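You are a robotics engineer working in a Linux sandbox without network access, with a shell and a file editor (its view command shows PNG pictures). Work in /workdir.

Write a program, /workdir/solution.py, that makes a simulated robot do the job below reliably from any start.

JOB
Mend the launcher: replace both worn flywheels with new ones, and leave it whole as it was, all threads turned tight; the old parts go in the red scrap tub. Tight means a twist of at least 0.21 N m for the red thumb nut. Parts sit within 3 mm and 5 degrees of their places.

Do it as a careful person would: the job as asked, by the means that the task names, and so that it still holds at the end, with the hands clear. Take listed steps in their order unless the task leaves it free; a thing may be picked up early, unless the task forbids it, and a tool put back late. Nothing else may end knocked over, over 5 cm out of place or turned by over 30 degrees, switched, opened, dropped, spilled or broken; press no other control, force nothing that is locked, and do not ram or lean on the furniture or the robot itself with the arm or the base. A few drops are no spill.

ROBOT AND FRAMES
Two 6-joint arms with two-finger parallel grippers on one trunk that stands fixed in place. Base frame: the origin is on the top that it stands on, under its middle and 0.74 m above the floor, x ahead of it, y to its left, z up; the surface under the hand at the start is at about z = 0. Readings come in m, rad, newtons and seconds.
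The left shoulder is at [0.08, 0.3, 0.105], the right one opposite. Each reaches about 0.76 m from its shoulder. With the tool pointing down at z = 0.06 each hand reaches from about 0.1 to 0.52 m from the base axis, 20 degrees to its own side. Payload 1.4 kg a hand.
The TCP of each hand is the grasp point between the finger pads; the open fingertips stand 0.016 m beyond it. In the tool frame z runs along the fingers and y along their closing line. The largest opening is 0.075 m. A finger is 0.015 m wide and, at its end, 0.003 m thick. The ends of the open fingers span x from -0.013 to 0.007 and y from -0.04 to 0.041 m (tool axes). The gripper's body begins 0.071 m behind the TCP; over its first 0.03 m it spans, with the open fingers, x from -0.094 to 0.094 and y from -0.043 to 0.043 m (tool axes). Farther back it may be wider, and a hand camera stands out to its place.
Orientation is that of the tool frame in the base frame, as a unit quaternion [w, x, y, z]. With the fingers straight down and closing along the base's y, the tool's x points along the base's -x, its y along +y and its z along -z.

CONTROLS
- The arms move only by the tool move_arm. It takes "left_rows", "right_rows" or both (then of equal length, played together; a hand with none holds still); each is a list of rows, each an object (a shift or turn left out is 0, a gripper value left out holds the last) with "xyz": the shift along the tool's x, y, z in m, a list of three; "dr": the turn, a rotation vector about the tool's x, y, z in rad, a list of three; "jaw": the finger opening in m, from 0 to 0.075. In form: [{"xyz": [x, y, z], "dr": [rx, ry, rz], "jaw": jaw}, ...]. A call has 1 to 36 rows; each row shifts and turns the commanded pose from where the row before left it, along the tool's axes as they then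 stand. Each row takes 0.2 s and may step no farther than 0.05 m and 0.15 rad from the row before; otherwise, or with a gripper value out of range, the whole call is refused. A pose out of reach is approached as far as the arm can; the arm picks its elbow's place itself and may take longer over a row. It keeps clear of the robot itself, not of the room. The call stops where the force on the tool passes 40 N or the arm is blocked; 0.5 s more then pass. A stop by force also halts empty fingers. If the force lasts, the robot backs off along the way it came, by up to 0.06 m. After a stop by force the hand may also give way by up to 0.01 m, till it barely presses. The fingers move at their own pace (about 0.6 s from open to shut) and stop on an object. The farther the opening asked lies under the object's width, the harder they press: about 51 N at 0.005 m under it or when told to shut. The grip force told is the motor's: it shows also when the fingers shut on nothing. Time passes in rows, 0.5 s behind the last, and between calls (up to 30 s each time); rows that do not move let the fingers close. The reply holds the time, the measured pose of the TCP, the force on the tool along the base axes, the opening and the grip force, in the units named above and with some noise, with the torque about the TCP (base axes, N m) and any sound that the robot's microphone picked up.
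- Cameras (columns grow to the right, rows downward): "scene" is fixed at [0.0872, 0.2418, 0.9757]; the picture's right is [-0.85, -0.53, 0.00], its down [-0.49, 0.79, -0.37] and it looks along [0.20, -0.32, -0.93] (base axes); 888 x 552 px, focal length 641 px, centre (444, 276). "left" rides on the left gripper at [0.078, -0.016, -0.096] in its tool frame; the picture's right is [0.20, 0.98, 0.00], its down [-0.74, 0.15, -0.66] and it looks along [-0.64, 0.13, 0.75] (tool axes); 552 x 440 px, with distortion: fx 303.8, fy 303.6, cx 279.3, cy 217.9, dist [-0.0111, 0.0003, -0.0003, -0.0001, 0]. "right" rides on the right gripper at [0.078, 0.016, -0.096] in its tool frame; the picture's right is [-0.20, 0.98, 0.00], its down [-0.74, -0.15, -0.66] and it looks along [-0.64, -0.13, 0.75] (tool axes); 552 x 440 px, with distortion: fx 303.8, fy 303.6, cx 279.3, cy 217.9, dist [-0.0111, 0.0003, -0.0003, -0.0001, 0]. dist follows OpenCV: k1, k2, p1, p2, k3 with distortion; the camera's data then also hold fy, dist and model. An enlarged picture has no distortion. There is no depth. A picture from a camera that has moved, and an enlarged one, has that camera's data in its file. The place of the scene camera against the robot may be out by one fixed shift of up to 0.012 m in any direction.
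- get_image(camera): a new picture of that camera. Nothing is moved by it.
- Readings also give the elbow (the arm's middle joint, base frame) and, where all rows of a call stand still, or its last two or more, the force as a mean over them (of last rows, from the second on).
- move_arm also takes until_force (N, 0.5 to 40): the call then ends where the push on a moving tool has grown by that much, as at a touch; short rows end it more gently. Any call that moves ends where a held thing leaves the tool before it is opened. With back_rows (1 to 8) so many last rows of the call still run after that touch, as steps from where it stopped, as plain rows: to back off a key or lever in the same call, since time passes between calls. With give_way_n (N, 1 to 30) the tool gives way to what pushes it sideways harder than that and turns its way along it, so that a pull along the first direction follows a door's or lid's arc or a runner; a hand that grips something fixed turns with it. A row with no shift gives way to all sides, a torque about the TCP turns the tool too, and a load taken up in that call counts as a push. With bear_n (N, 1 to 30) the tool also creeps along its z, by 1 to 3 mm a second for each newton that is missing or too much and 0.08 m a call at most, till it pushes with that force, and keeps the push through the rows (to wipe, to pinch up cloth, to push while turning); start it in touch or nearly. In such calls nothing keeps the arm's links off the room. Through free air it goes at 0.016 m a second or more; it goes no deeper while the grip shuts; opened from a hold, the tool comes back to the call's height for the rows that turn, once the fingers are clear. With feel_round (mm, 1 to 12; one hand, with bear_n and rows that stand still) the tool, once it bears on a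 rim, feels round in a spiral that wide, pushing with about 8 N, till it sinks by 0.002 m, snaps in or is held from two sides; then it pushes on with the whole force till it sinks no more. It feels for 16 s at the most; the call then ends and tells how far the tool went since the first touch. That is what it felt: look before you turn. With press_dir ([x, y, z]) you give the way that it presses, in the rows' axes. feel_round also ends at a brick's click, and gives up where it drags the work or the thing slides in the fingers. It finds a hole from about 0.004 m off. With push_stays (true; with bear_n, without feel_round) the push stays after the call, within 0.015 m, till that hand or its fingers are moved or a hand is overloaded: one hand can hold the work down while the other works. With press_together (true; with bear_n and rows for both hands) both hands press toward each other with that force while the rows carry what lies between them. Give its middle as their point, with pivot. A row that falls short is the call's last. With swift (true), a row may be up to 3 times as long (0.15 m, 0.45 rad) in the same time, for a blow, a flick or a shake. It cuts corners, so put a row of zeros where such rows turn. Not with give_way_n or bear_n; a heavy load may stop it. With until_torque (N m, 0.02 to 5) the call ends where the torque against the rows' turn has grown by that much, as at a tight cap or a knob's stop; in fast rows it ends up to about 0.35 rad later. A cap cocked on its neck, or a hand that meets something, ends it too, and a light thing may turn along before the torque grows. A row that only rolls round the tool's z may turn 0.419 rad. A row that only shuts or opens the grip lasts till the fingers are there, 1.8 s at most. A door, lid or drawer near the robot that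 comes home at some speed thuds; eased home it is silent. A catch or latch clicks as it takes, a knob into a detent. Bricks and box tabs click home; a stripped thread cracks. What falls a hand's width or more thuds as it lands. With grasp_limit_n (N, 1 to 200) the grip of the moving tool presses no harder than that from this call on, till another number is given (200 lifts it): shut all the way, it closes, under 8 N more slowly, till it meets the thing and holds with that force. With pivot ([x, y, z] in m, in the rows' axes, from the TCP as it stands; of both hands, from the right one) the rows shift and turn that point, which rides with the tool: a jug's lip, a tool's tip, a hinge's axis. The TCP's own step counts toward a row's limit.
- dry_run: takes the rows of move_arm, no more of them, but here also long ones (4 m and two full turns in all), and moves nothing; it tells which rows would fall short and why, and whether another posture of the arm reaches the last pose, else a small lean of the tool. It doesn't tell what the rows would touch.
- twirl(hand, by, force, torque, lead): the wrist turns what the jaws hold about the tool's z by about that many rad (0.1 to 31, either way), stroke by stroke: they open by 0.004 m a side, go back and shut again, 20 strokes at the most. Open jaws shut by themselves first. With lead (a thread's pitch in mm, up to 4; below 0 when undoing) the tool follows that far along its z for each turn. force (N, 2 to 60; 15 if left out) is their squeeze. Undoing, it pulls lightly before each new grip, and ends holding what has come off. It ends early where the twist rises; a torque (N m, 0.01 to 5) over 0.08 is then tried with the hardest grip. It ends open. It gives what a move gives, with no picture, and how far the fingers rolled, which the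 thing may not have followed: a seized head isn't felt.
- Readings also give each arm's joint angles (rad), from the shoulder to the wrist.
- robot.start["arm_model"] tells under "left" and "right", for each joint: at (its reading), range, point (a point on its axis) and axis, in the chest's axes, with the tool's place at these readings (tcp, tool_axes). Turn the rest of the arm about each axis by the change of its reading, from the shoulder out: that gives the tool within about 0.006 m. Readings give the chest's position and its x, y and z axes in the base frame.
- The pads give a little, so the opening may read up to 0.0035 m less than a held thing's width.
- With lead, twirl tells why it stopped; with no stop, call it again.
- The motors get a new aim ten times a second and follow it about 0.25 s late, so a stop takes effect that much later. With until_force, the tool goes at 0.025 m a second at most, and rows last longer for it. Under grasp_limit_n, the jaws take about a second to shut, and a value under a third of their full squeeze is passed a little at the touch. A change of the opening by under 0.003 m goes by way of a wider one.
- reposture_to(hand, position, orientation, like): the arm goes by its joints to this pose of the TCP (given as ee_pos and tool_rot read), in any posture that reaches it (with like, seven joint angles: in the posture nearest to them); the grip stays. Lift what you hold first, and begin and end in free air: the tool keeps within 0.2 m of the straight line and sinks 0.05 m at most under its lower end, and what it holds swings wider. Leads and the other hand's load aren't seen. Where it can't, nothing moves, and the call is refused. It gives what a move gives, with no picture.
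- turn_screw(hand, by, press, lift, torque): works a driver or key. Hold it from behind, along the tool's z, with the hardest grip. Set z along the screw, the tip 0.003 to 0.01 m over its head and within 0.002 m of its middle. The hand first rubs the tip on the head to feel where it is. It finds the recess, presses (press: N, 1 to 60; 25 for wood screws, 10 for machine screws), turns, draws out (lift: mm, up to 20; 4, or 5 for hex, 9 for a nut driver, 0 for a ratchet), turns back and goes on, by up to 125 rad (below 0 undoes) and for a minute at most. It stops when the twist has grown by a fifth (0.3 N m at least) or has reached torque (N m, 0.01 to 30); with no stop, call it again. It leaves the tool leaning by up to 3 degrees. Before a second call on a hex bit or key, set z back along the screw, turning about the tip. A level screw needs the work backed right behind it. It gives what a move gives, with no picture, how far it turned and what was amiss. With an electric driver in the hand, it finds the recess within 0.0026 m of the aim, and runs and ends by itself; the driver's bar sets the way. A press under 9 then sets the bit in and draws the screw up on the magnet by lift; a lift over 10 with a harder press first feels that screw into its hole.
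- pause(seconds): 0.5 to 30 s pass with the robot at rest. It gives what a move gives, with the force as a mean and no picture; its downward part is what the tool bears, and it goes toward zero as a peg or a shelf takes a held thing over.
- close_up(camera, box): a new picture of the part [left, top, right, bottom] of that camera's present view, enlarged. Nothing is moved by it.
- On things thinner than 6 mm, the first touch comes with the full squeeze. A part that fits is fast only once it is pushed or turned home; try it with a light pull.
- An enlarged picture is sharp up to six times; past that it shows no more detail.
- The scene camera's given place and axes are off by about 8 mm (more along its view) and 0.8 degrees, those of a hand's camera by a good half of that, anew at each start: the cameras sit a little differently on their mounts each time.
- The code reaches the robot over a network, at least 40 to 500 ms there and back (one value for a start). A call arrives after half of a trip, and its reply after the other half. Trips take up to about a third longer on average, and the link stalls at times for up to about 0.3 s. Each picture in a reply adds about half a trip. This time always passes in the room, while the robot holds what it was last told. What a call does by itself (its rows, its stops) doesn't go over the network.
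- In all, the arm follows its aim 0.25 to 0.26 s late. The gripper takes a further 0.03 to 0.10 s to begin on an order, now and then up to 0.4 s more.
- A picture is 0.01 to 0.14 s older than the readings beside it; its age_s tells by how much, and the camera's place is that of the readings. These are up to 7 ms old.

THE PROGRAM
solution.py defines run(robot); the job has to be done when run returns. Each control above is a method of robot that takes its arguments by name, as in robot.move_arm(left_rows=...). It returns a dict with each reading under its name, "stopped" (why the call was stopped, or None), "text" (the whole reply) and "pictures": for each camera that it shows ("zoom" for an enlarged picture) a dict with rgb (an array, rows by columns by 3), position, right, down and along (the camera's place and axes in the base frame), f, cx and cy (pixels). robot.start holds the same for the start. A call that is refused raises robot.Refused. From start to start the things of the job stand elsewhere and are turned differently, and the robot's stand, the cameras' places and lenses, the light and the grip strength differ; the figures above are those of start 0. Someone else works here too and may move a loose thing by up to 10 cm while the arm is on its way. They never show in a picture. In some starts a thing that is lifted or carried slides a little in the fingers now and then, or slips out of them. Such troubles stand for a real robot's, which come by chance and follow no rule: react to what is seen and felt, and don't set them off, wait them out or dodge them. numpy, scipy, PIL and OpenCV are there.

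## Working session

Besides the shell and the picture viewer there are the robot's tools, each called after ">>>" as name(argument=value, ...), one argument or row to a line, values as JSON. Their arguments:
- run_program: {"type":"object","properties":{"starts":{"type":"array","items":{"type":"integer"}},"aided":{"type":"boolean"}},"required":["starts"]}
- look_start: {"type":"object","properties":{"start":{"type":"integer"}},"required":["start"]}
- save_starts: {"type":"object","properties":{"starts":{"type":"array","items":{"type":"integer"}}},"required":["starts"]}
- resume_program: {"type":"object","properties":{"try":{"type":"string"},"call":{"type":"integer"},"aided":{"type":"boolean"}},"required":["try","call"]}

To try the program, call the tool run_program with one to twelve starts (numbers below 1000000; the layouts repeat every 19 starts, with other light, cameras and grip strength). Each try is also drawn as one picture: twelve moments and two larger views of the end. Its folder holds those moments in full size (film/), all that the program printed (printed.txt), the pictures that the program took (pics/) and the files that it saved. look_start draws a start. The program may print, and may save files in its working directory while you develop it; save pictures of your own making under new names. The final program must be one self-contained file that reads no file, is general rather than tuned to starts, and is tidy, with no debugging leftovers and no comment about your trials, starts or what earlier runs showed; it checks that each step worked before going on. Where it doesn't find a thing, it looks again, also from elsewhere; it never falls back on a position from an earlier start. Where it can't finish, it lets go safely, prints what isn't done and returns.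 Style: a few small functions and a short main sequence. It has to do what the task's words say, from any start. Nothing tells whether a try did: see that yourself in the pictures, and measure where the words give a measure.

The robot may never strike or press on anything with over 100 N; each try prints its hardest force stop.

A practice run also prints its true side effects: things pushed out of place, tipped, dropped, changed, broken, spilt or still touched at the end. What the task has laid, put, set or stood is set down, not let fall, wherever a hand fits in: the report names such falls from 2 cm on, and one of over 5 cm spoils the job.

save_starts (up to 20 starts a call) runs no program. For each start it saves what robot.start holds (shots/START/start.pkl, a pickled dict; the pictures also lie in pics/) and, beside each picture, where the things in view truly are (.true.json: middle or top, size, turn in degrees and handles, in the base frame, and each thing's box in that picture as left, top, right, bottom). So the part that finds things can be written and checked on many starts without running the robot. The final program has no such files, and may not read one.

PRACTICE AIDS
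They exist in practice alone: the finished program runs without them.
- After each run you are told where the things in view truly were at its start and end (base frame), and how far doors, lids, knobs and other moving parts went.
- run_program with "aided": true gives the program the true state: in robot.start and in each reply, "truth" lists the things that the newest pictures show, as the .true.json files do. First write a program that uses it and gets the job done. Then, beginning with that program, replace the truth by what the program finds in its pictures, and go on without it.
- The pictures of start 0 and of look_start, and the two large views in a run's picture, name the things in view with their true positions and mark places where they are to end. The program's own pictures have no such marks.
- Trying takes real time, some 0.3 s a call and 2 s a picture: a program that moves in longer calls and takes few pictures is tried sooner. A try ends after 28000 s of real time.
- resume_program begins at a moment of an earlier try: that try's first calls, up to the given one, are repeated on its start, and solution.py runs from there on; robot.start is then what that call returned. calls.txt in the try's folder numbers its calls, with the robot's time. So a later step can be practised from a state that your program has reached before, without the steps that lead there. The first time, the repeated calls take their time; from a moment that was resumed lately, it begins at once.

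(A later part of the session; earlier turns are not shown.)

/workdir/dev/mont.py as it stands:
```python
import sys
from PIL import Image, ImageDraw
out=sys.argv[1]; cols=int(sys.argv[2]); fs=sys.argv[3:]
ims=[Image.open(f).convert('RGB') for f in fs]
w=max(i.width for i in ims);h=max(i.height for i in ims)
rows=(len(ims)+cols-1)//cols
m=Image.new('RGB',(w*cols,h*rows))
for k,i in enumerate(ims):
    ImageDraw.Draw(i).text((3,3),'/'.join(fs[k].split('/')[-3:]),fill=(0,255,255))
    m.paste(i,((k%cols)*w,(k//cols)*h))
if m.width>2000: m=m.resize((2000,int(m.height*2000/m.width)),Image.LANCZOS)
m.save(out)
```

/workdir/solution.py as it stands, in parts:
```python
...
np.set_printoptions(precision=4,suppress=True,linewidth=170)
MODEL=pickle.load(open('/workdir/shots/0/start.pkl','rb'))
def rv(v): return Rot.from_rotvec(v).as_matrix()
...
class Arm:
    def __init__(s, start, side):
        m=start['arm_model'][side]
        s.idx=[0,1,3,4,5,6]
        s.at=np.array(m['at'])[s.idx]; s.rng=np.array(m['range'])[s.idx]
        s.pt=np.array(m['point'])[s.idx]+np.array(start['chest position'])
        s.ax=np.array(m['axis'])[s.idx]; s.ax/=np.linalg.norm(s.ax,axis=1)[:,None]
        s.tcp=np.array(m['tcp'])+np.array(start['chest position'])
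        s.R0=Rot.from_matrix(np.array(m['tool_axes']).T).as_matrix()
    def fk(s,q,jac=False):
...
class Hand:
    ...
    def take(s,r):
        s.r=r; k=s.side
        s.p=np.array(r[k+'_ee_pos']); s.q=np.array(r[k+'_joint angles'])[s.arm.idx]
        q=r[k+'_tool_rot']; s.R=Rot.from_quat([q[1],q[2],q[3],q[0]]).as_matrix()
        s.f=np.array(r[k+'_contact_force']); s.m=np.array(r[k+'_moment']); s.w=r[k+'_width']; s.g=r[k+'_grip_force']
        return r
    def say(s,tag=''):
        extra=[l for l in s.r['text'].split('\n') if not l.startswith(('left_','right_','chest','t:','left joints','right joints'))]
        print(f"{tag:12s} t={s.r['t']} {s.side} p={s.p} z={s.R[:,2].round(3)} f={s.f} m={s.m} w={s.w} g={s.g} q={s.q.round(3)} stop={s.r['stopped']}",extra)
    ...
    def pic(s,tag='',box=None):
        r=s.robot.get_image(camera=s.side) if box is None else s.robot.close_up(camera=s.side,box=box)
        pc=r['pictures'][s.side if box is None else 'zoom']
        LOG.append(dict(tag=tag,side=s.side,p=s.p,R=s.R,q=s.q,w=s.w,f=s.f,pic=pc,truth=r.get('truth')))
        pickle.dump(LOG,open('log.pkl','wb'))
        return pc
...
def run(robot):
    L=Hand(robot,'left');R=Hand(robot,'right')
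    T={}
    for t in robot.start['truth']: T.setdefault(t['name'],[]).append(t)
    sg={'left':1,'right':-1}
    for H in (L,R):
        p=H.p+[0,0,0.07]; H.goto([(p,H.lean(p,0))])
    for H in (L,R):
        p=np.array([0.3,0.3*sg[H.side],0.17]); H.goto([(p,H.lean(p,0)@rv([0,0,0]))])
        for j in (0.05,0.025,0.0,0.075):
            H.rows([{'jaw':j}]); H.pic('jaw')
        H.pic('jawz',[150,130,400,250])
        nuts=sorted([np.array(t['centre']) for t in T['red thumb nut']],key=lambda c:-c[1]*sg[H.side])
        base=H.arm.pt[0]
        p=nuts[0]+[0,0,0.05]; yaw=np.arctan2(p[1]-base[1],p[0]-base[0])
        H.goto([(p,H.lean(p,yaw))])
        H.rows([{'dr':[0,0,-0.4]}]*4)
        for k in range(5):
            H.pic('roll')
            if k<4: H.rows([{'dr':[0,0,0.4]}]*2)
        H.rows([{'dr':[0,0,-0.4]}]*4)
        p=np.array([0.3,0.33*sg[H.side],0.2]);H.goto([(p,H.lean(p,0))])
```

```bash
cd /workdir/dev; cat > lib1.py <<'EOF'
import numpy as np, cv2, pickle, os
from scipy.spatial.transform import Rotation as Rot
np.set_printoptions(precision=4,suppress=True,linewidth=170)
MODEL=pickle.load(open('/workdir/shots/0/start.pkl','rb'))
def rv(v): return cv2.Rodrigues(np.asarray(v,float))[0]
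def vr(R): return Rot.from_matrix(R).as_rotvec()
def pose(p=(0,0,0),R=np.eye(3)):
    T=np.eye(4);T[:3,:3]=R;T[:3,3]=p;return T
def inv(T): return pose(-T[:3,:3].T@T[:3,3],T[:3,:3].T)
def apply(T,X): return np.asarray(X)@T[:3,:3].T+T[:3,3]
def exp(d): return pose(d[:3],rv(d[3:]))
def log(T): return np.r_[T[:3,3],vr(T[:3,:3])]
def down(yaw): return rv([0,0,yaw])@np.diag([-1.,1,-1])
def adj(T):
    R,p=T[:3,:3],T[:3,3];A=np.zeros((6,6));A[:3,:3]=A[3:,3:]=R;A[:3,3:]=np.cross(p,R.T).T;return A
def box(lo,hi,bevel=0.0):
    lo,hi=np.array(lo,float),np.array(hi,float);out=[]
    for k in range(3):
        cut=np.where(np.arange(3)==k,0,bevel)
        out+=[np.where([i&1,i&2,i&4],hi-cut,lo+cut) for i in range(8)]
    return np.array(out)
def rings(x,*rz,n=72):
    a=np.arange(n)*2*np.pi/n
    return np.vstack([np.c_[x+r*np.cos(a),r*np.sin(a),np.full(n,z)] for r,z in rz])
FINGERS=np.array([[5.91,-21.58,-46.04],[5.57,-7.82,-12.4],[5.57,-2.81,15.58],[2.29,-0.83,18.31],[-10.19,0.13,10.66],[-59.26,-2.94,-45.61],
 [-48.69,1.78,-33.37],[-7.26,-0.43,13.91],[4.31,0.01,15.35],[5.69,2.38,15.34],[5.94,7.07,-12.46],[6.25,19.63,-43.32]])/1000
def fingers(side,w):
    X=FINGERS+np.outer(np.repeat([-w/2,w/2],6),[0,1,0])
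    return (X if side=='left' else (X*[1,-1,1])[::-1]).reshape(2,6,3)
def sample(img,u):
    u=u.astype(np.float32)
    return cv2.remap(img,u[...,0],u[...,1],cv2.INTER_LINEAR,borderMode=cv2.BORDER_CONSTANT,borderValue=0)
class View:
    def __init__(s,pic):
        s.rgb=pic['rgb'];s.h,s.w=s.rgb.shape[:2]
        s.f=np.array([pic['f'],pic.get('fy',pic['f'])]);s.c=np.array([pic['cx'],pic['cy']])-0.5
        s.dist=np.array(pic.get('dist',np.zeros(5)),float)
        s.given=pose(pic['position'],Rot.from_matrix(np.c_[pic['right'],pic['down'],pic['along']]).as_matrix())
        s.img=s.rgb.astype(np.float32)
        g=cv2.GaussianBlur(s.img,(0,0),0.7)+6
        a=np.log(g[...,0]/g[...,1]);b=np.log(g[...,1]/g[...,2]);v=g.max(2)
        s.a,s.b,s.v=a,b,v;s.lum=np.log(g.mean(2)+4)
        m={}
        m['orange']=(a>0.52)&(b>0.33)&(b>0.55*a)
        m['red']=(a>0.52)&~m['orange']
        m['green']=a<-0.3
        neutral=(a<0.2)&(b<0.27)&~m['green']
        m['light']=neutral&(v>95)
        m['table']=~neutral&(a<0.52)&(a>0.12)&(v>60)
        m['dark']=(a<0.52)&~m['green']&~m['light']&~m['table']
        s.m={k:x.astype(np.float32) for k,x in m.items()}
        s.hidden=np.zeros((s.h,s.w),np.uint8)
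    def distort(s,n):
        x,y=n[...,0],n[...,1];r2=np.minimum(x*x+y*y,3);k1,k2,p1,p2,k3=s.dist
        k=1+r2*(k1+r2*(k2+r2*k3))
        return np.stack([x*k+2*p1*x*y+p2*(r2+2*x*x),y*k+p1*(r2+2*y*y)+2*p2*x*y],-1)*s.f+s.c
    def px(s,X): return s.distort(X[...,:2]/np.maximum(X[...,2:],0.005))
    def ray(s,u):
        u=np.asarray(u,float);n=(u-s.c)/s.f
        for _ in range(8): n=n+(u-s.distort(n))/s.f
        return np.concatenate([n,np.ones(n.shape[:-1]+(1,))],-1)
    def cover(s,mask,X,grow=3):
        u=cv2.convexHull(np.clip(s.px(X),-9000,9000).astype(np.int32))
        cv2.fillConvexPoly(mask,u,1);cv2.polylines(mask,[u],True,1,2*grow+1)
def subpix(view,u,nor,s0):
    t=np.arange(-3,3.01,0.5)
    for _ in range(2):
        P=(sample(view.img,u[:,None]+(s0[:,None]+t)[...,None]*nor[:,None])/255)**GAMMA
        ci,co=P[:,:2].mean(1),P[:,-2:].mean(1);dc=ci-co
        w=np.clip(((P-co[:,None])*dc[:,None]).sum(2)/((dc*dc).sum(1)[:,None]+1e-9),-0.2,1.2)
        s0=s0+np.clip((w.mean(1)-0.5)*6.5,-1.5,1.5)
    return s0
GAMMA=1.0
def outline(view,X,gap=4.0):
    X=X[X[:,2]>0.02]
    if len(X)<3: return np.zeros((0,3)),np.zeros((0,2)),np.zeros((0,2))
    n=X[:,:2]/X[:,2:]
    idx=cv2.convexHull((n*1000).astype(np.float32),returnPoints=False)[:,0]
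    idx=np.r_[idx,idx[0]];n=n[idx];z=X[idx,2]
    d=np.diff(n,axis=0);l=np.linalg.norm(d,axis=1)+1e-12;cum=np.r_[0,np.cumsum(l)]
    t=np.arange(0.5*gap/view.f[0],cum[-1],gap/view.f[0]);k=np.searchsorted(cum,t)-1;a=(t-cum[k])/l[k]
    m=n[k]+a[:,None]*d[k];zz=1/((1-a)/z[k]+a/z[k+1])
    nor=np.c_[d[k,1],-d[k,0]]/l[k,None]
    nor*=np.sign(((m-n.mean(0))*nor).sum(1))[:,None]
    u=view.distort(m)
    ok=(np.abs(m)<1.6).all(1)&(u[:,0]>3)&(u[:,0]<view.w-4)&(u[:,1]>3)&(u[:,1]<view.h-4)
    return (np.c_[m,np.ones(len(m))]*zz[:,None])[ok],u[ok],nor[ok]
def edges(view,u,nor,inside,outside,reach):
    s=np.arange(-reach-6,reach+7,dtype=float)
    U=u[:,None]+s[None,:,None]*nor[:,None];free=1-view.hidden
    mi=sample(sum(view.m[c] for c in inside)*free,U);mo=sample(sum(view.m[c] for c in outside)*free,U)
    n=2*reach+1
    sc=sum(mi[:,6-k:6-k+n] for k in (2,3,4))*sum(mo[:,6+k:6+k+n] for k in (2,3,4))/9
    sc2=sc+0.1*(mi[:,5:5+n]+mo[:,7:7+n])-0.3*np.abs(s[6:-6])/(reach+3)
    j=sc2.argmax(1);ok=sc[np.arange(len(j)),j]>0.6
    return subpix(view,u,nor,s[6:-6][j]),ok
def solve(view,T,T0,P0,X,U,N,W,reach):
    for it in range(6):
        Y=apply(T,X);r=((view.px(Y)-U)*N).sum(1)
        g=np.c_[N*view.f/Y[:,2:],-(N*view.f*Y[:,:2]).sum(1)/Y[:,2]**2]@T[:3,:3]
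        J=np.c_[g,np.cross(X,g)]
        c=max(0.6,reach/(3+it));w=W/(1+(r/c)**2)**2/max(1,c)**2
        H=J.T@(J*w[:,None])
        T=T@exp(-np.linalg.solve(H+P0,J.T@(w*r)+P0@log(inv(T0)@T)))
    return T,H,r
def fit(view,T0,cov,bodies,reaches,T=None):
    """T0: object in camera, cov: its covariance in the object's frame."""
    T=T0.copy() if T is None else T;P0=np.linalg.inv(cov);info=None
    for reach in reaches:
        out=[];covered=view.hidden.copy();seen=0
        for bi,(pts,inside,outside,wt) in enumerate(bodies):
            Y=apply(T,pts)
            if inside:
                X,u,nor=outline(view,Y);k=covered[u[:,1].astype(int),u[:,0].astype(int)]==0
                X,u,nor=X[k],u[k],nor[k];seen+=len(u)
                if len(u):
                    s0,ok=edges(view,u,nor,inside,outside,reach)
                    out.append((apply(inv(T),X[ok]),(u+s0[:,None]*nor)[ok],nor[ok],np.full(ok.sum(),wt*1.0),np.full(ok.sum(),bi)))
            view.cover(covered,Y)
        if not out: return T,dict(good=0,seen=0,H=np.zeros((6,6)),U=[],r=[])
        X,U,N,W,I=map(np.concatenate,zip(*out))
        T,H,r=solve(view,T,T0,P0,X,U,N,W,reach)
        info=dict(X=X,U=U,N=N,r=r,I=I,H=H,W=W,seen=seen,good=int((np.abs(r)<1).sum()))
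    return T,info
def finger_points(view,T,side,w):
    Y,N=[],[]
    for F in fingers(side,w):
        for a,b in zip(apply(T,F[:-1]),apply(T,F[1:])):
            d=view.px(b)-view.px(a);n=int(np.clip(np.linalg.norm(d)/4,2,12))
            Y+=[a+(b-a)*(k+1)/(n+1) for k in range(n)];N+=[np.array([d[1],-d[0]])/np.linalg.norm(d)]*n
    return np.array(Y),np.array(N)
def fit_mount(view,nominal,side,w):
    T0=inv(nominal);Y,N=finger_points(view,T0,side,w)
    g=np.mgrid[-9:9.1:0.6,-9:9.1:0.6,-15:15.1:1.2].reshape(3,-1).T*1e-3
    U=view.px(Y[None]+g[:,None]);sc=np.clip(sample(view.lum,U+2*N)-sample(view.lum,U-2*N),-0.5,0.5).mean(1)
    T=pose(g[sc.argmax()])@T0;A=adj(inv(T0));P0=np.linalg.inv(A@np.diag(np.array([.003,.003,.005,.005,.005,.005])**2)@A.T)
    for reach in (4,3,2):
        Y,N=finger_points(view,T,side,w);u=view.px(Y);s=np.arange(-reach,reach+0.1,0.5);U=u[:,None]+s[None,:,None]*N[:,None]
        G=sample(view.lum,U+1.5*N[:,None])-sample(view.lum,U-1.5*N[:,None]);ok=G.max(1)>0.15
        s0=subpix(view,u,N,s[G.argmax(1)])
        T,H,r=solve(view,T,T0,P0,apply(inv(T),Y[ok]),(u+s0[:,None]*N)[ok],N[ok],np.full(ok.sum(),8.),reach)
    return inv(T),(np.abs(r)<0.7).sum()/len(Y)
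def draw(view,T,bodies,info=None,k=2,im=None):
    if im is None:
        im=view.rgb.copy();im[view.hidden>0]=im[view.hidden>0]//2+np.uint8([0,0,60])
        im=cv2.resize(im,None,fx=k,fy=k,interpolation=cv2.INTER_CUBIC)
    for b in bodies:
        X,u,n=outline(view,apply(T,b[0]))
        for p in u: cv2.circle(im,tuple(((p+0.5)*k).astype(int)),1,(0,0,255),-1)
    if info:
        for p,r in zip(info['U'],info['r']): cv2.circle(im,tuple(((p+0.5)*k).astype(int)),1,(0,255,0) if abs(r)<0.7 else (255,255,0),-1)
    return im
GUARD=(box([-.128,-.026,.1],[.128,.026,.108],.0005),['orange'],['table','light'],1)
PLATE=(box([-.1296,-.0594,.012],[.1296,.0594,.012]),['light'],['table'],1)
def NUT(x,z=0.108): return (rings(x,(.01465,z+.0139),(.01465,z+.0043)),['red'],['orange','table','light'],.3)
RAILS=[(box([x-.005,-.064,.012],[x+.005,.064,.048]),None,None,0) for x in (-.013,.013)]
POSTS=[(rings(x,(.008,.012),(.008,.1),n=12),None,None,0) for x in (-.11,.11)]
class Arm:
    def __init__(s, start, side):
        m=start['arm_model'][side]
        s.idx=[0,1,3,4,5,6]
        s.at=np.array(m['at'])[s.idx]; s.rng=np.array(m['range'])[s.idx]
        s.pt=np.array(m['point'])[s.idx]+np.array(start['chest position'])
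        s.ax=np.array(m['axis'])[s.idx]; s.ax/=np.linalg.norm(s.ax,axis=1)[:,None]
        s.T0=pose(np.array(m['tcp'])+np.array(start['chest position']),Rot.from_matrix(np.array(m['tool_axes']).T).as_matrix())
    def fk(s,q):
        T=np.eye(4);A=[];P=[]
        for i in range(6):
            A.append(T[:3,:3]@s.ax[i]);P.append(apply(T,s.pt[i]))
            R=rv(s.ax[i]*(q[i]-s.at[i]));T=T@pose(s.pt[i]-R@s.pt[i],R)
        T=T@s.T0;A=np.array(A)
        return T,np.vstack([np.cross(A,T[:3,3]-np.array(P)).T,A.T])
    def ik(s,T,q=None):
        q=s.at.copy() if q is None else q.copy()
        for _ in range(60):
            F,J=s.fk(q);e=np.r_[T[:3,3]-F[:3,3],vr(T[:3,:3]@F[:3,:3].T)]
            if np.abs(e).max()<1e-5:break
            d=np.linalg.solve(J.T@J+1e-5*np.eye(6),J.T@e)
            q+=d*min(1,0.4/np.abs(d).max())
        return q,np.abs(e).max()
LOG=[]
def note(*a):
    with open('notes.txt','a') as f: print(*a,file=f)
class Hand:
    def __init__(s,robot,side):
        s.robot,s.side=robot,side; s.arm=Arm(MODEL,side)
        s.take(robot.start if side+'_ee_pos' in robot.start else robot.pause(seconds=0.5))
        s.x=np.zeros(12);s.P=np.diag(np.array([.02,.015,.015,.05,.05,.05,.012,.012,.008,.001,.001,.001])**2)
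        s.fix=np.eye(4)
    def take(s,r):
        s.r=r; k=s.side;q=r[k+'_tool_rot']
        s.read=pose(r[k+'_ee_pos'],Rot.from_quat([q[1],q[2],q[3],q[0]]).as_matrix()); s.q=np.array(r[k+'_joint angles'])[s.arm.idx]
        s.f=np.array(r[k+'_contact_force']); s.m=np.array(r[k+'_moment']); s.w=r[k+'_width']; s.g=r[k+'_grip_force']
        return r
    def model(s,q,x=None):
        x=s.x if x is None else x
        return pose(x[6:9])@s.arm.fk(q+x[:6])[0]@pose(x[9:])
    def tool(s,x=None): return s.model(s.q,x)@inv(s.arm.fk(s.q)[0])@s.read
    @property
    def T(s): return s.fix@s.tool()
    @property
    def p(s): return s.T[:3,3]
    def joints(s,T):
        q,e=s.arm.ik(pose(-s.x[6:9])@T@pose(-s.x[9:]));return q-s.x[:6],e
    def ok(s,T,m=0.03):
        q,e=s.joints(T)
        return e<1e-3 and (q>s.arm.rng[:,0]+m).all() and (q<s.arm.rng[:,1]-m).all() and q[2]>0.5
    def say(s,tag=''):
        extra=[l for l in s.r['text'].split('\n') if not l.startswith(('left_','right_','chest','t:','left joints','right joints'))]
        note(f"{tag:10s} t={s.r['t']} {s.side[0]} p={(s.p*1000).round(1)} z={s.T[:2,2].round(3)} f={s.f} m={s.m} w={s.w} g={s.g} q6={s.q[5]}",extra or '')
    def rows(s,rows,**k):
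        return s.take(s.robot.move_arm(**{s.side+'_rows':rows},**k))
    def lean(s,p,yaw,tilt=0.0):
        d=np.array(p[:2])-s.arm.pt[0][:2]; d/=np.linalg.norm(d)
        while True:
            T=pose(p,rv(np.array([d[1],-d[0],0])*tilt)@down(yaw))
            if s.ok(T) or tilt>1.2: return T
            tilt+=0.02
    def radial(s,p): return np.arctan2(p[1]-s.arm.pt[0][1],p[0]-s.arm.pt[0][0])
    def goto(s,*poses,jaw=None,step=0.03,astep=0.12,**k):
        rows=[];A=s.arm.fk(s.joints(s.tool())[0])[0]
        for T in poses:
            B=s.arm.fk(s.joints(inv(s.fix)@T)[0])[0]
            d=B[:3,3]-A[:3,3];w=vr(A[:3,:3].T@B[:3,:3]);n=max(1,int(np.ceil(max(np.linalg.norm(d)/step,np.linalg.norm(w)/astep))))
            rows+=[{'xyz':((A[:3,:3]@rv(w*i/n)).T@d/n).tolist(),'dr':(w/n).tolist()} for i in range(n)]
            A=B
        if jaw is not None: rows[0]['jaw']=jaw
        for i in range(0,len(rows),36):
            r=s.rows(rows[i:i+36],**k)
            if r['stopped']:break
        return r
    def shift(s,d,**k): return s.goto(pose(d)@s.T,**k)
    def pic(s,tag='',box=None):
        r=s.robot.get_image(camera=s.side) if box is None else s.robot.close_up(camera=s.side,box=[int(b) for b in box])
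        pc=r['pictures'][s.side if box is None else 'zoom'];v=View(pc);s.truth=r.get('truth')
        if not hasattr(s,'mount'):
            s.nominal=inv(s.read)@v.given;s.mount,g=fit_mount(v,s.nominal,s.side,s.w);note('mount',s.side,log(inv(s.nominal)@s.mount)*1000,g)
        for F in fingers(s.side,s.w):
            Y=apply(inv(s.mount),F);u=v.px(Y);u=np.vstack([u,[u[-1,0]+60,u[-1,1]+60],[u[-1,0]+60,4000],[u[0,0]-60,4000],[u[0,0]-60,u[0,1]+60]]).astype(np.int32)
            cv2.fillPoly(v.hidden,[u],1);cv2.polylines(v.hidden,[u],True,1,5)
        v.hidden[int(v.px(np.array([0,0.38,1]))[1]):]=1
        LOG.append(dict(tag=tag,side=s.side,read=s.read,q=s.q,w=s.w,f=s.f,pic=pc,truth=r.get('truth'),mount=s.mount,T=s.T,hidden=v.hidden))
        return v
    def locate(s,W,bodies,tag='',box=None,learn=True):
        v=s.pic(tag,box);T0=s.tool()
        J=np.array([log(inv(T0)@s.tool(s.x+1e-5*e))/1e-5 for e in np.eye(12)]).T
        Q=np.diag(np.array([.001]*3+[.005]*3)**2);S=J@s.P@J.T+Q;A=adj(inv(W)@T0)
        P=inv(T0@s.mount)@W;T=None
        if S[3,3]>0.02**2: T,info=fit(v,P,A@S@A.T,[b for b in bodies if b is not PLATE],(50,30,15,8))
        T,info=fit(v,P,A@S@A.T,bodies,(15,8,4,3),T)
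        true=W@inv(T)@inv(s.mount);e=log(inv(T0)@true)
        if learn:
            K=s.P@J.T@np.linalg.inv(S);post=np.linalg.inv(np.linalg.inv(S)+A.T@info['H']@A*0.3)
            s.x=s.x+K@e;s.P=s.P-K@(S-post)@K.T
        s.fix=true@inv(s.tool())
        note('  locate',tag,s.side,'e',(e[:3]*1000).round(1),np.degrees(e[3:]).round(2),info['good'],info['seen'],'p',(s.p*1000).round(1))
        LOG[-1].update(fit=T,W=W)
        cv2.imwrite(f'fit_{len(LOG):03d}_{tag}.jpg',draw(v,T,bodies,info)[...,::-1])
        return v
def save(*hands,**k):
    pickle.dump(LOG,open('log.pkl','wb'))
    pickle.dump(dict(k,**{h.side:{a:getattr(h,a) for a in('x','P','mount','nominal') if hasattr(h,a)} for h in hands}),open('state.pkl','wb'))
def load(run,*hands):
    d=pickle.load(open(f'/workdir/runs/{run}/state.pkl','rb'))
    for h in hands: h.__dict__.update(d[h.side])
    return d
def truth(r,*names):
    for t in (r.get('truth') if isinstance(r,dict) else r) or []:
        if any(n in t['name'] for n in names): note('    truth',t['name'],t.get('centre'),t['yaw'],t.get('tilt'))
def launcher_truth(start):
    a,b=sorted([np.array(t['centre']) for t in start['truth'] if t['name']=='red thumb nut'],key=lambda c:-c[1]);c=(a+b)/2
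    return pose([c[0],c[1],0],rv([0,0,np.arctan2(b[1]-a[1],b[0]-a[0])]))
EOF
cat > e4.py <<'EOF'
def run(robot):
    L=Hand(robot,'left');R=Hand(robot,'right');W=launcher_truth(robot.start)
    try:
        for H in (L,R):
            H.pic('start');H.goto(H.lean(H.p+[0,0,0.07],0))
        B=[NUT(-.11),NUT(.11),GUARD]+RAILS+POSTS+[PLATE]
        H=L;n=apply(W,[-.11,0,.122]);yaw=H.radial(n)
        H.goto(H.lean(n+[0,0,.05],yaw-0.5),jaw=0.05);H.locate(W,B,'a')
        H.goto(H.lean(n+[0,0,.03],yaw+0.3));H.locate(W,B,'b')
        H.goto(H.lean(n+[0,0,.025],yaw));H.locate(W,B,'c');H.say('above')
        H.goto(H.lean(n+[0,0,.004],yaw),step=0.01);H.locate(W,B,'d');H.say('at')
        H.goto(H.lean(n+[0,0,.004],yaw),step=0.01);H.locate(W,B,'e');H.say('at')
        H.pic('z',[200,130,360,260])
        for k in range(4):
            r=H.take(robot.twirl(hand='left',by=-6.28,lead=-1.25,force=30));H.say('twirl');truth(r,'nut','launcher base')
            H.locate(W,B,'t',learn=False);H.pic('z',[200,130,360,260])
            if H.g>5:break
    finally: save(L,R,W=W)
EOF
cd ..; cat dev/lib1.py dev/e4.py > solution.py
```

```text
(no output)
```

>>> run_program(
  starts=[0],
  aided=true,
)

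```text
start 0: the program ran to its end; ended at 161 s after 21 calls; force stops 0; side effects: bl nut0 is still touched; picture: runs/006_start0/film.png
truly, at the start (base frame, m): launcher base middle [0.213, 0.09, 0.062], turned -98.0 degrees; wheel guard middle [0.213, 0.09, 0.104], turned -98.0 degrees; new flywheel middle [0.403, -0.105, 0.01], turned -115.0 degrees; new flywheel middle [0.414, 0.004, 0.01], turned -38.0 degrees; red thumb nut middle [0.228, 0.199, 0.115], turned -98.0 degrees; red thumb nut middle [0.198, -0.019, 0.115], turned -98.0 degrees; worn flywheel middle [0.22, 0.14, 0.069], turned -98.0 degrees; worn flywheel middle [0.206, 0.039, 0.069], turned -98.0 degrees; red scrap tub top [0.332, -0.245, 0.004], turned -90.0 degrees; scrap tub middle [0.332, -0.245, 0.018], turned -90.0 degrees; drum gear middle [0.422, -0.405, 0.018], turned -79.0 degrees; double gear middle [0.337, -0.415, 0.01], turned -73.0 degrees; steel axle middle [0.252, -0.42, 0.035], turned -90.0 degrees; double gear middle [0.412, -0.495, 0.01], turned -56.0 degrees; crank pinion middle [0.332, -0.5, 0.028], turned -90.0 degrees; axle block middle [0.252, -0.465, 0.011], turned -90.0 degrees
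truly, at the end (base frame, m): launcher base middle [0.312, 0.253, 0.062], turned 52.0 degrees; wheel guard middle [0.312, 0.253, 0.104], turned 52.0 degrees; new flywheel middle [0.403, -0.105, 0.01], turned -115.0 degrees; new flywheel middle [0.485, 0.038, 0.01], turned -121.0 degrees; red thumb nut middle [0.244, 0.166, 0.115], turned 117.0 degrees; red thumb nut middle [0.379, 0.34, 0.115], turned 53.0 degrees; worn flywheel middle [0.28, 0.213, 0.069], turned 52.0 degrees; worn flywheel middle [0.343, 0.293, 0.069], turned 52.0 degrees; red scrap tub top [0.332, -0.245, 0.004], turned -90.0 degrees; scrap tub middle [0.332, -0.245, 0.018], turned -90.0 degrees; drum gear middle [0.422, -0.405, 0.018], turned -79.0 degrees; double gear middle [0.337, -0.415, 0.01], turned -73.0 degrees; steel axle middle [0.252, -0.42, 0.035], turned -90.0 degrees; steel axle middle [0.252, -0.45, 0.035], turned -90.0 degrees; double gear middle [0.412, -0.495, 0.01], turned -56.0 degrees; crank pinion middle [0.332, -0.5, 0.028], turned -90.0 degrees
```

```bash
cd /workdir; D=$(ls -d runs/*/ | tail -1); cat $D/notes.txt; cat $D/calls.txt | tail -14; python3 dev/mont.py /tmp/a.png 3 $D/fit_*_[ade].jpg $D/pics/*zoom.png
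```

```text
mount left [ 2.3157  0.7927 -4.3155 -3.6116  2.8125 -5.9213] 0.9662921348314607
mount right [ -1.8835  -2.875    3.5479 -12.5324   3.164   -5.3892] 0.898876404494382
  locate a left e [-5.7 -1.5 -3.1] [-4.99 -2.59  4.69] 203 280 p [231.  192.7 177.2]
  locate b left e [-0.9  0.1  2.6] [-0.35  0.1   0.24] 211 231 p [227.  198.7 152.7]
  locate c left e [-0.3  1.5  1.3] [-0.12 -0.38 -0.16] 223 267 p [228.8 201.  144.8]
above      t=10.0 l p=[228.8 201.  144.8] z=[ 0.006 -0.001] f=[ 1.   1.  -0.2] m=[0.01 0.03 0.06] w=0.0501 g=0.1 q6=0.026 
  locate d left e [-0.4 -0.1  0.1] [-0.18 -0.03 -0.22] 204 271 p [226.7 197.3 128.2]
at         t=11.3 l p=[226.7 197.3 128.2] z=[0.003 0.004] f=[-0.1  0.5  0.1] m=[-0.02  0.02  0.02] w=0.0501 g=0.0 q6=0.021 
  locate e left e [-0.1 -0.4  0.6] [ 0.01 -0.03  0.11] 214 273 p [227.8 198.  125. ]
at         t=12.4 l p=[227.8 198.  125. ] z=[-0.004 -0.002] f=[-2.4  1.3 -0.7] m=[ 0.09 -0.01  0.04] w=0.0501 g=0.1 q6=0.012 
twirl      t=85.8 l p=[223.6 196.3 106.2] z=[0.005 0.015] f=[0.6 0.1 0.1] m=[ 0.02 -0.07 -0.04] w=0.075 g=0.0 q6=1.838 ['fingers rolled: -1.152', 'strokes: 4']
    truth launcher base [0.213, 0.09, 0.062] -98.0 0
    truth red thumb nut [0.227, 0.199, 0.115] -34.0 0
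    truth red thumb nut [0.198, -0.019, 0.115] -97.0 0
  locate t left e [ 1.1 -1.   0.5] [-0.2   0.11  0.29] 101 116 p [224.5 195.4 106.1]
twirl      t=160.9 l p=[245.5 169.5 123.5] z=[0.026 0.003] f=[ 0.2 -0.2  1.4] m=[-0.01  0.01 -0.05] w=0.0286 g=28.9 q6=1.791 ['fingers rolled: -2.531', 'strokes: 3', 'stopped: the grip shut on nothing']
    truth launcher base [0.312, 0.253, 0.062] 52.0 0
    truth red thumb nut [0.244, 0.166, 0.115] 117.0 0
    truth red thumb nut [0.379, 0.34, 0.115] 53.0 0
  locate t left e [-0.4  0.  -0.2] [ 0.   -0.01 -0.  ] 1 76 p [244.7 171.2 124.2]
8 8.6 s get_image
9 10.0 s move_arm
10 10.1 s get_image
11 11.3 s move_arm
12 11.4 s get_image
13 12.4 s move_arm
14 12.6 s get_image
15 12.8 s close_up
16 85.8 s twirl
17 85.9 s get_image
18 86.2 s close_up
19 160.9 s twirl
20 161.0 s get_image
21 161.3 s close_up
```

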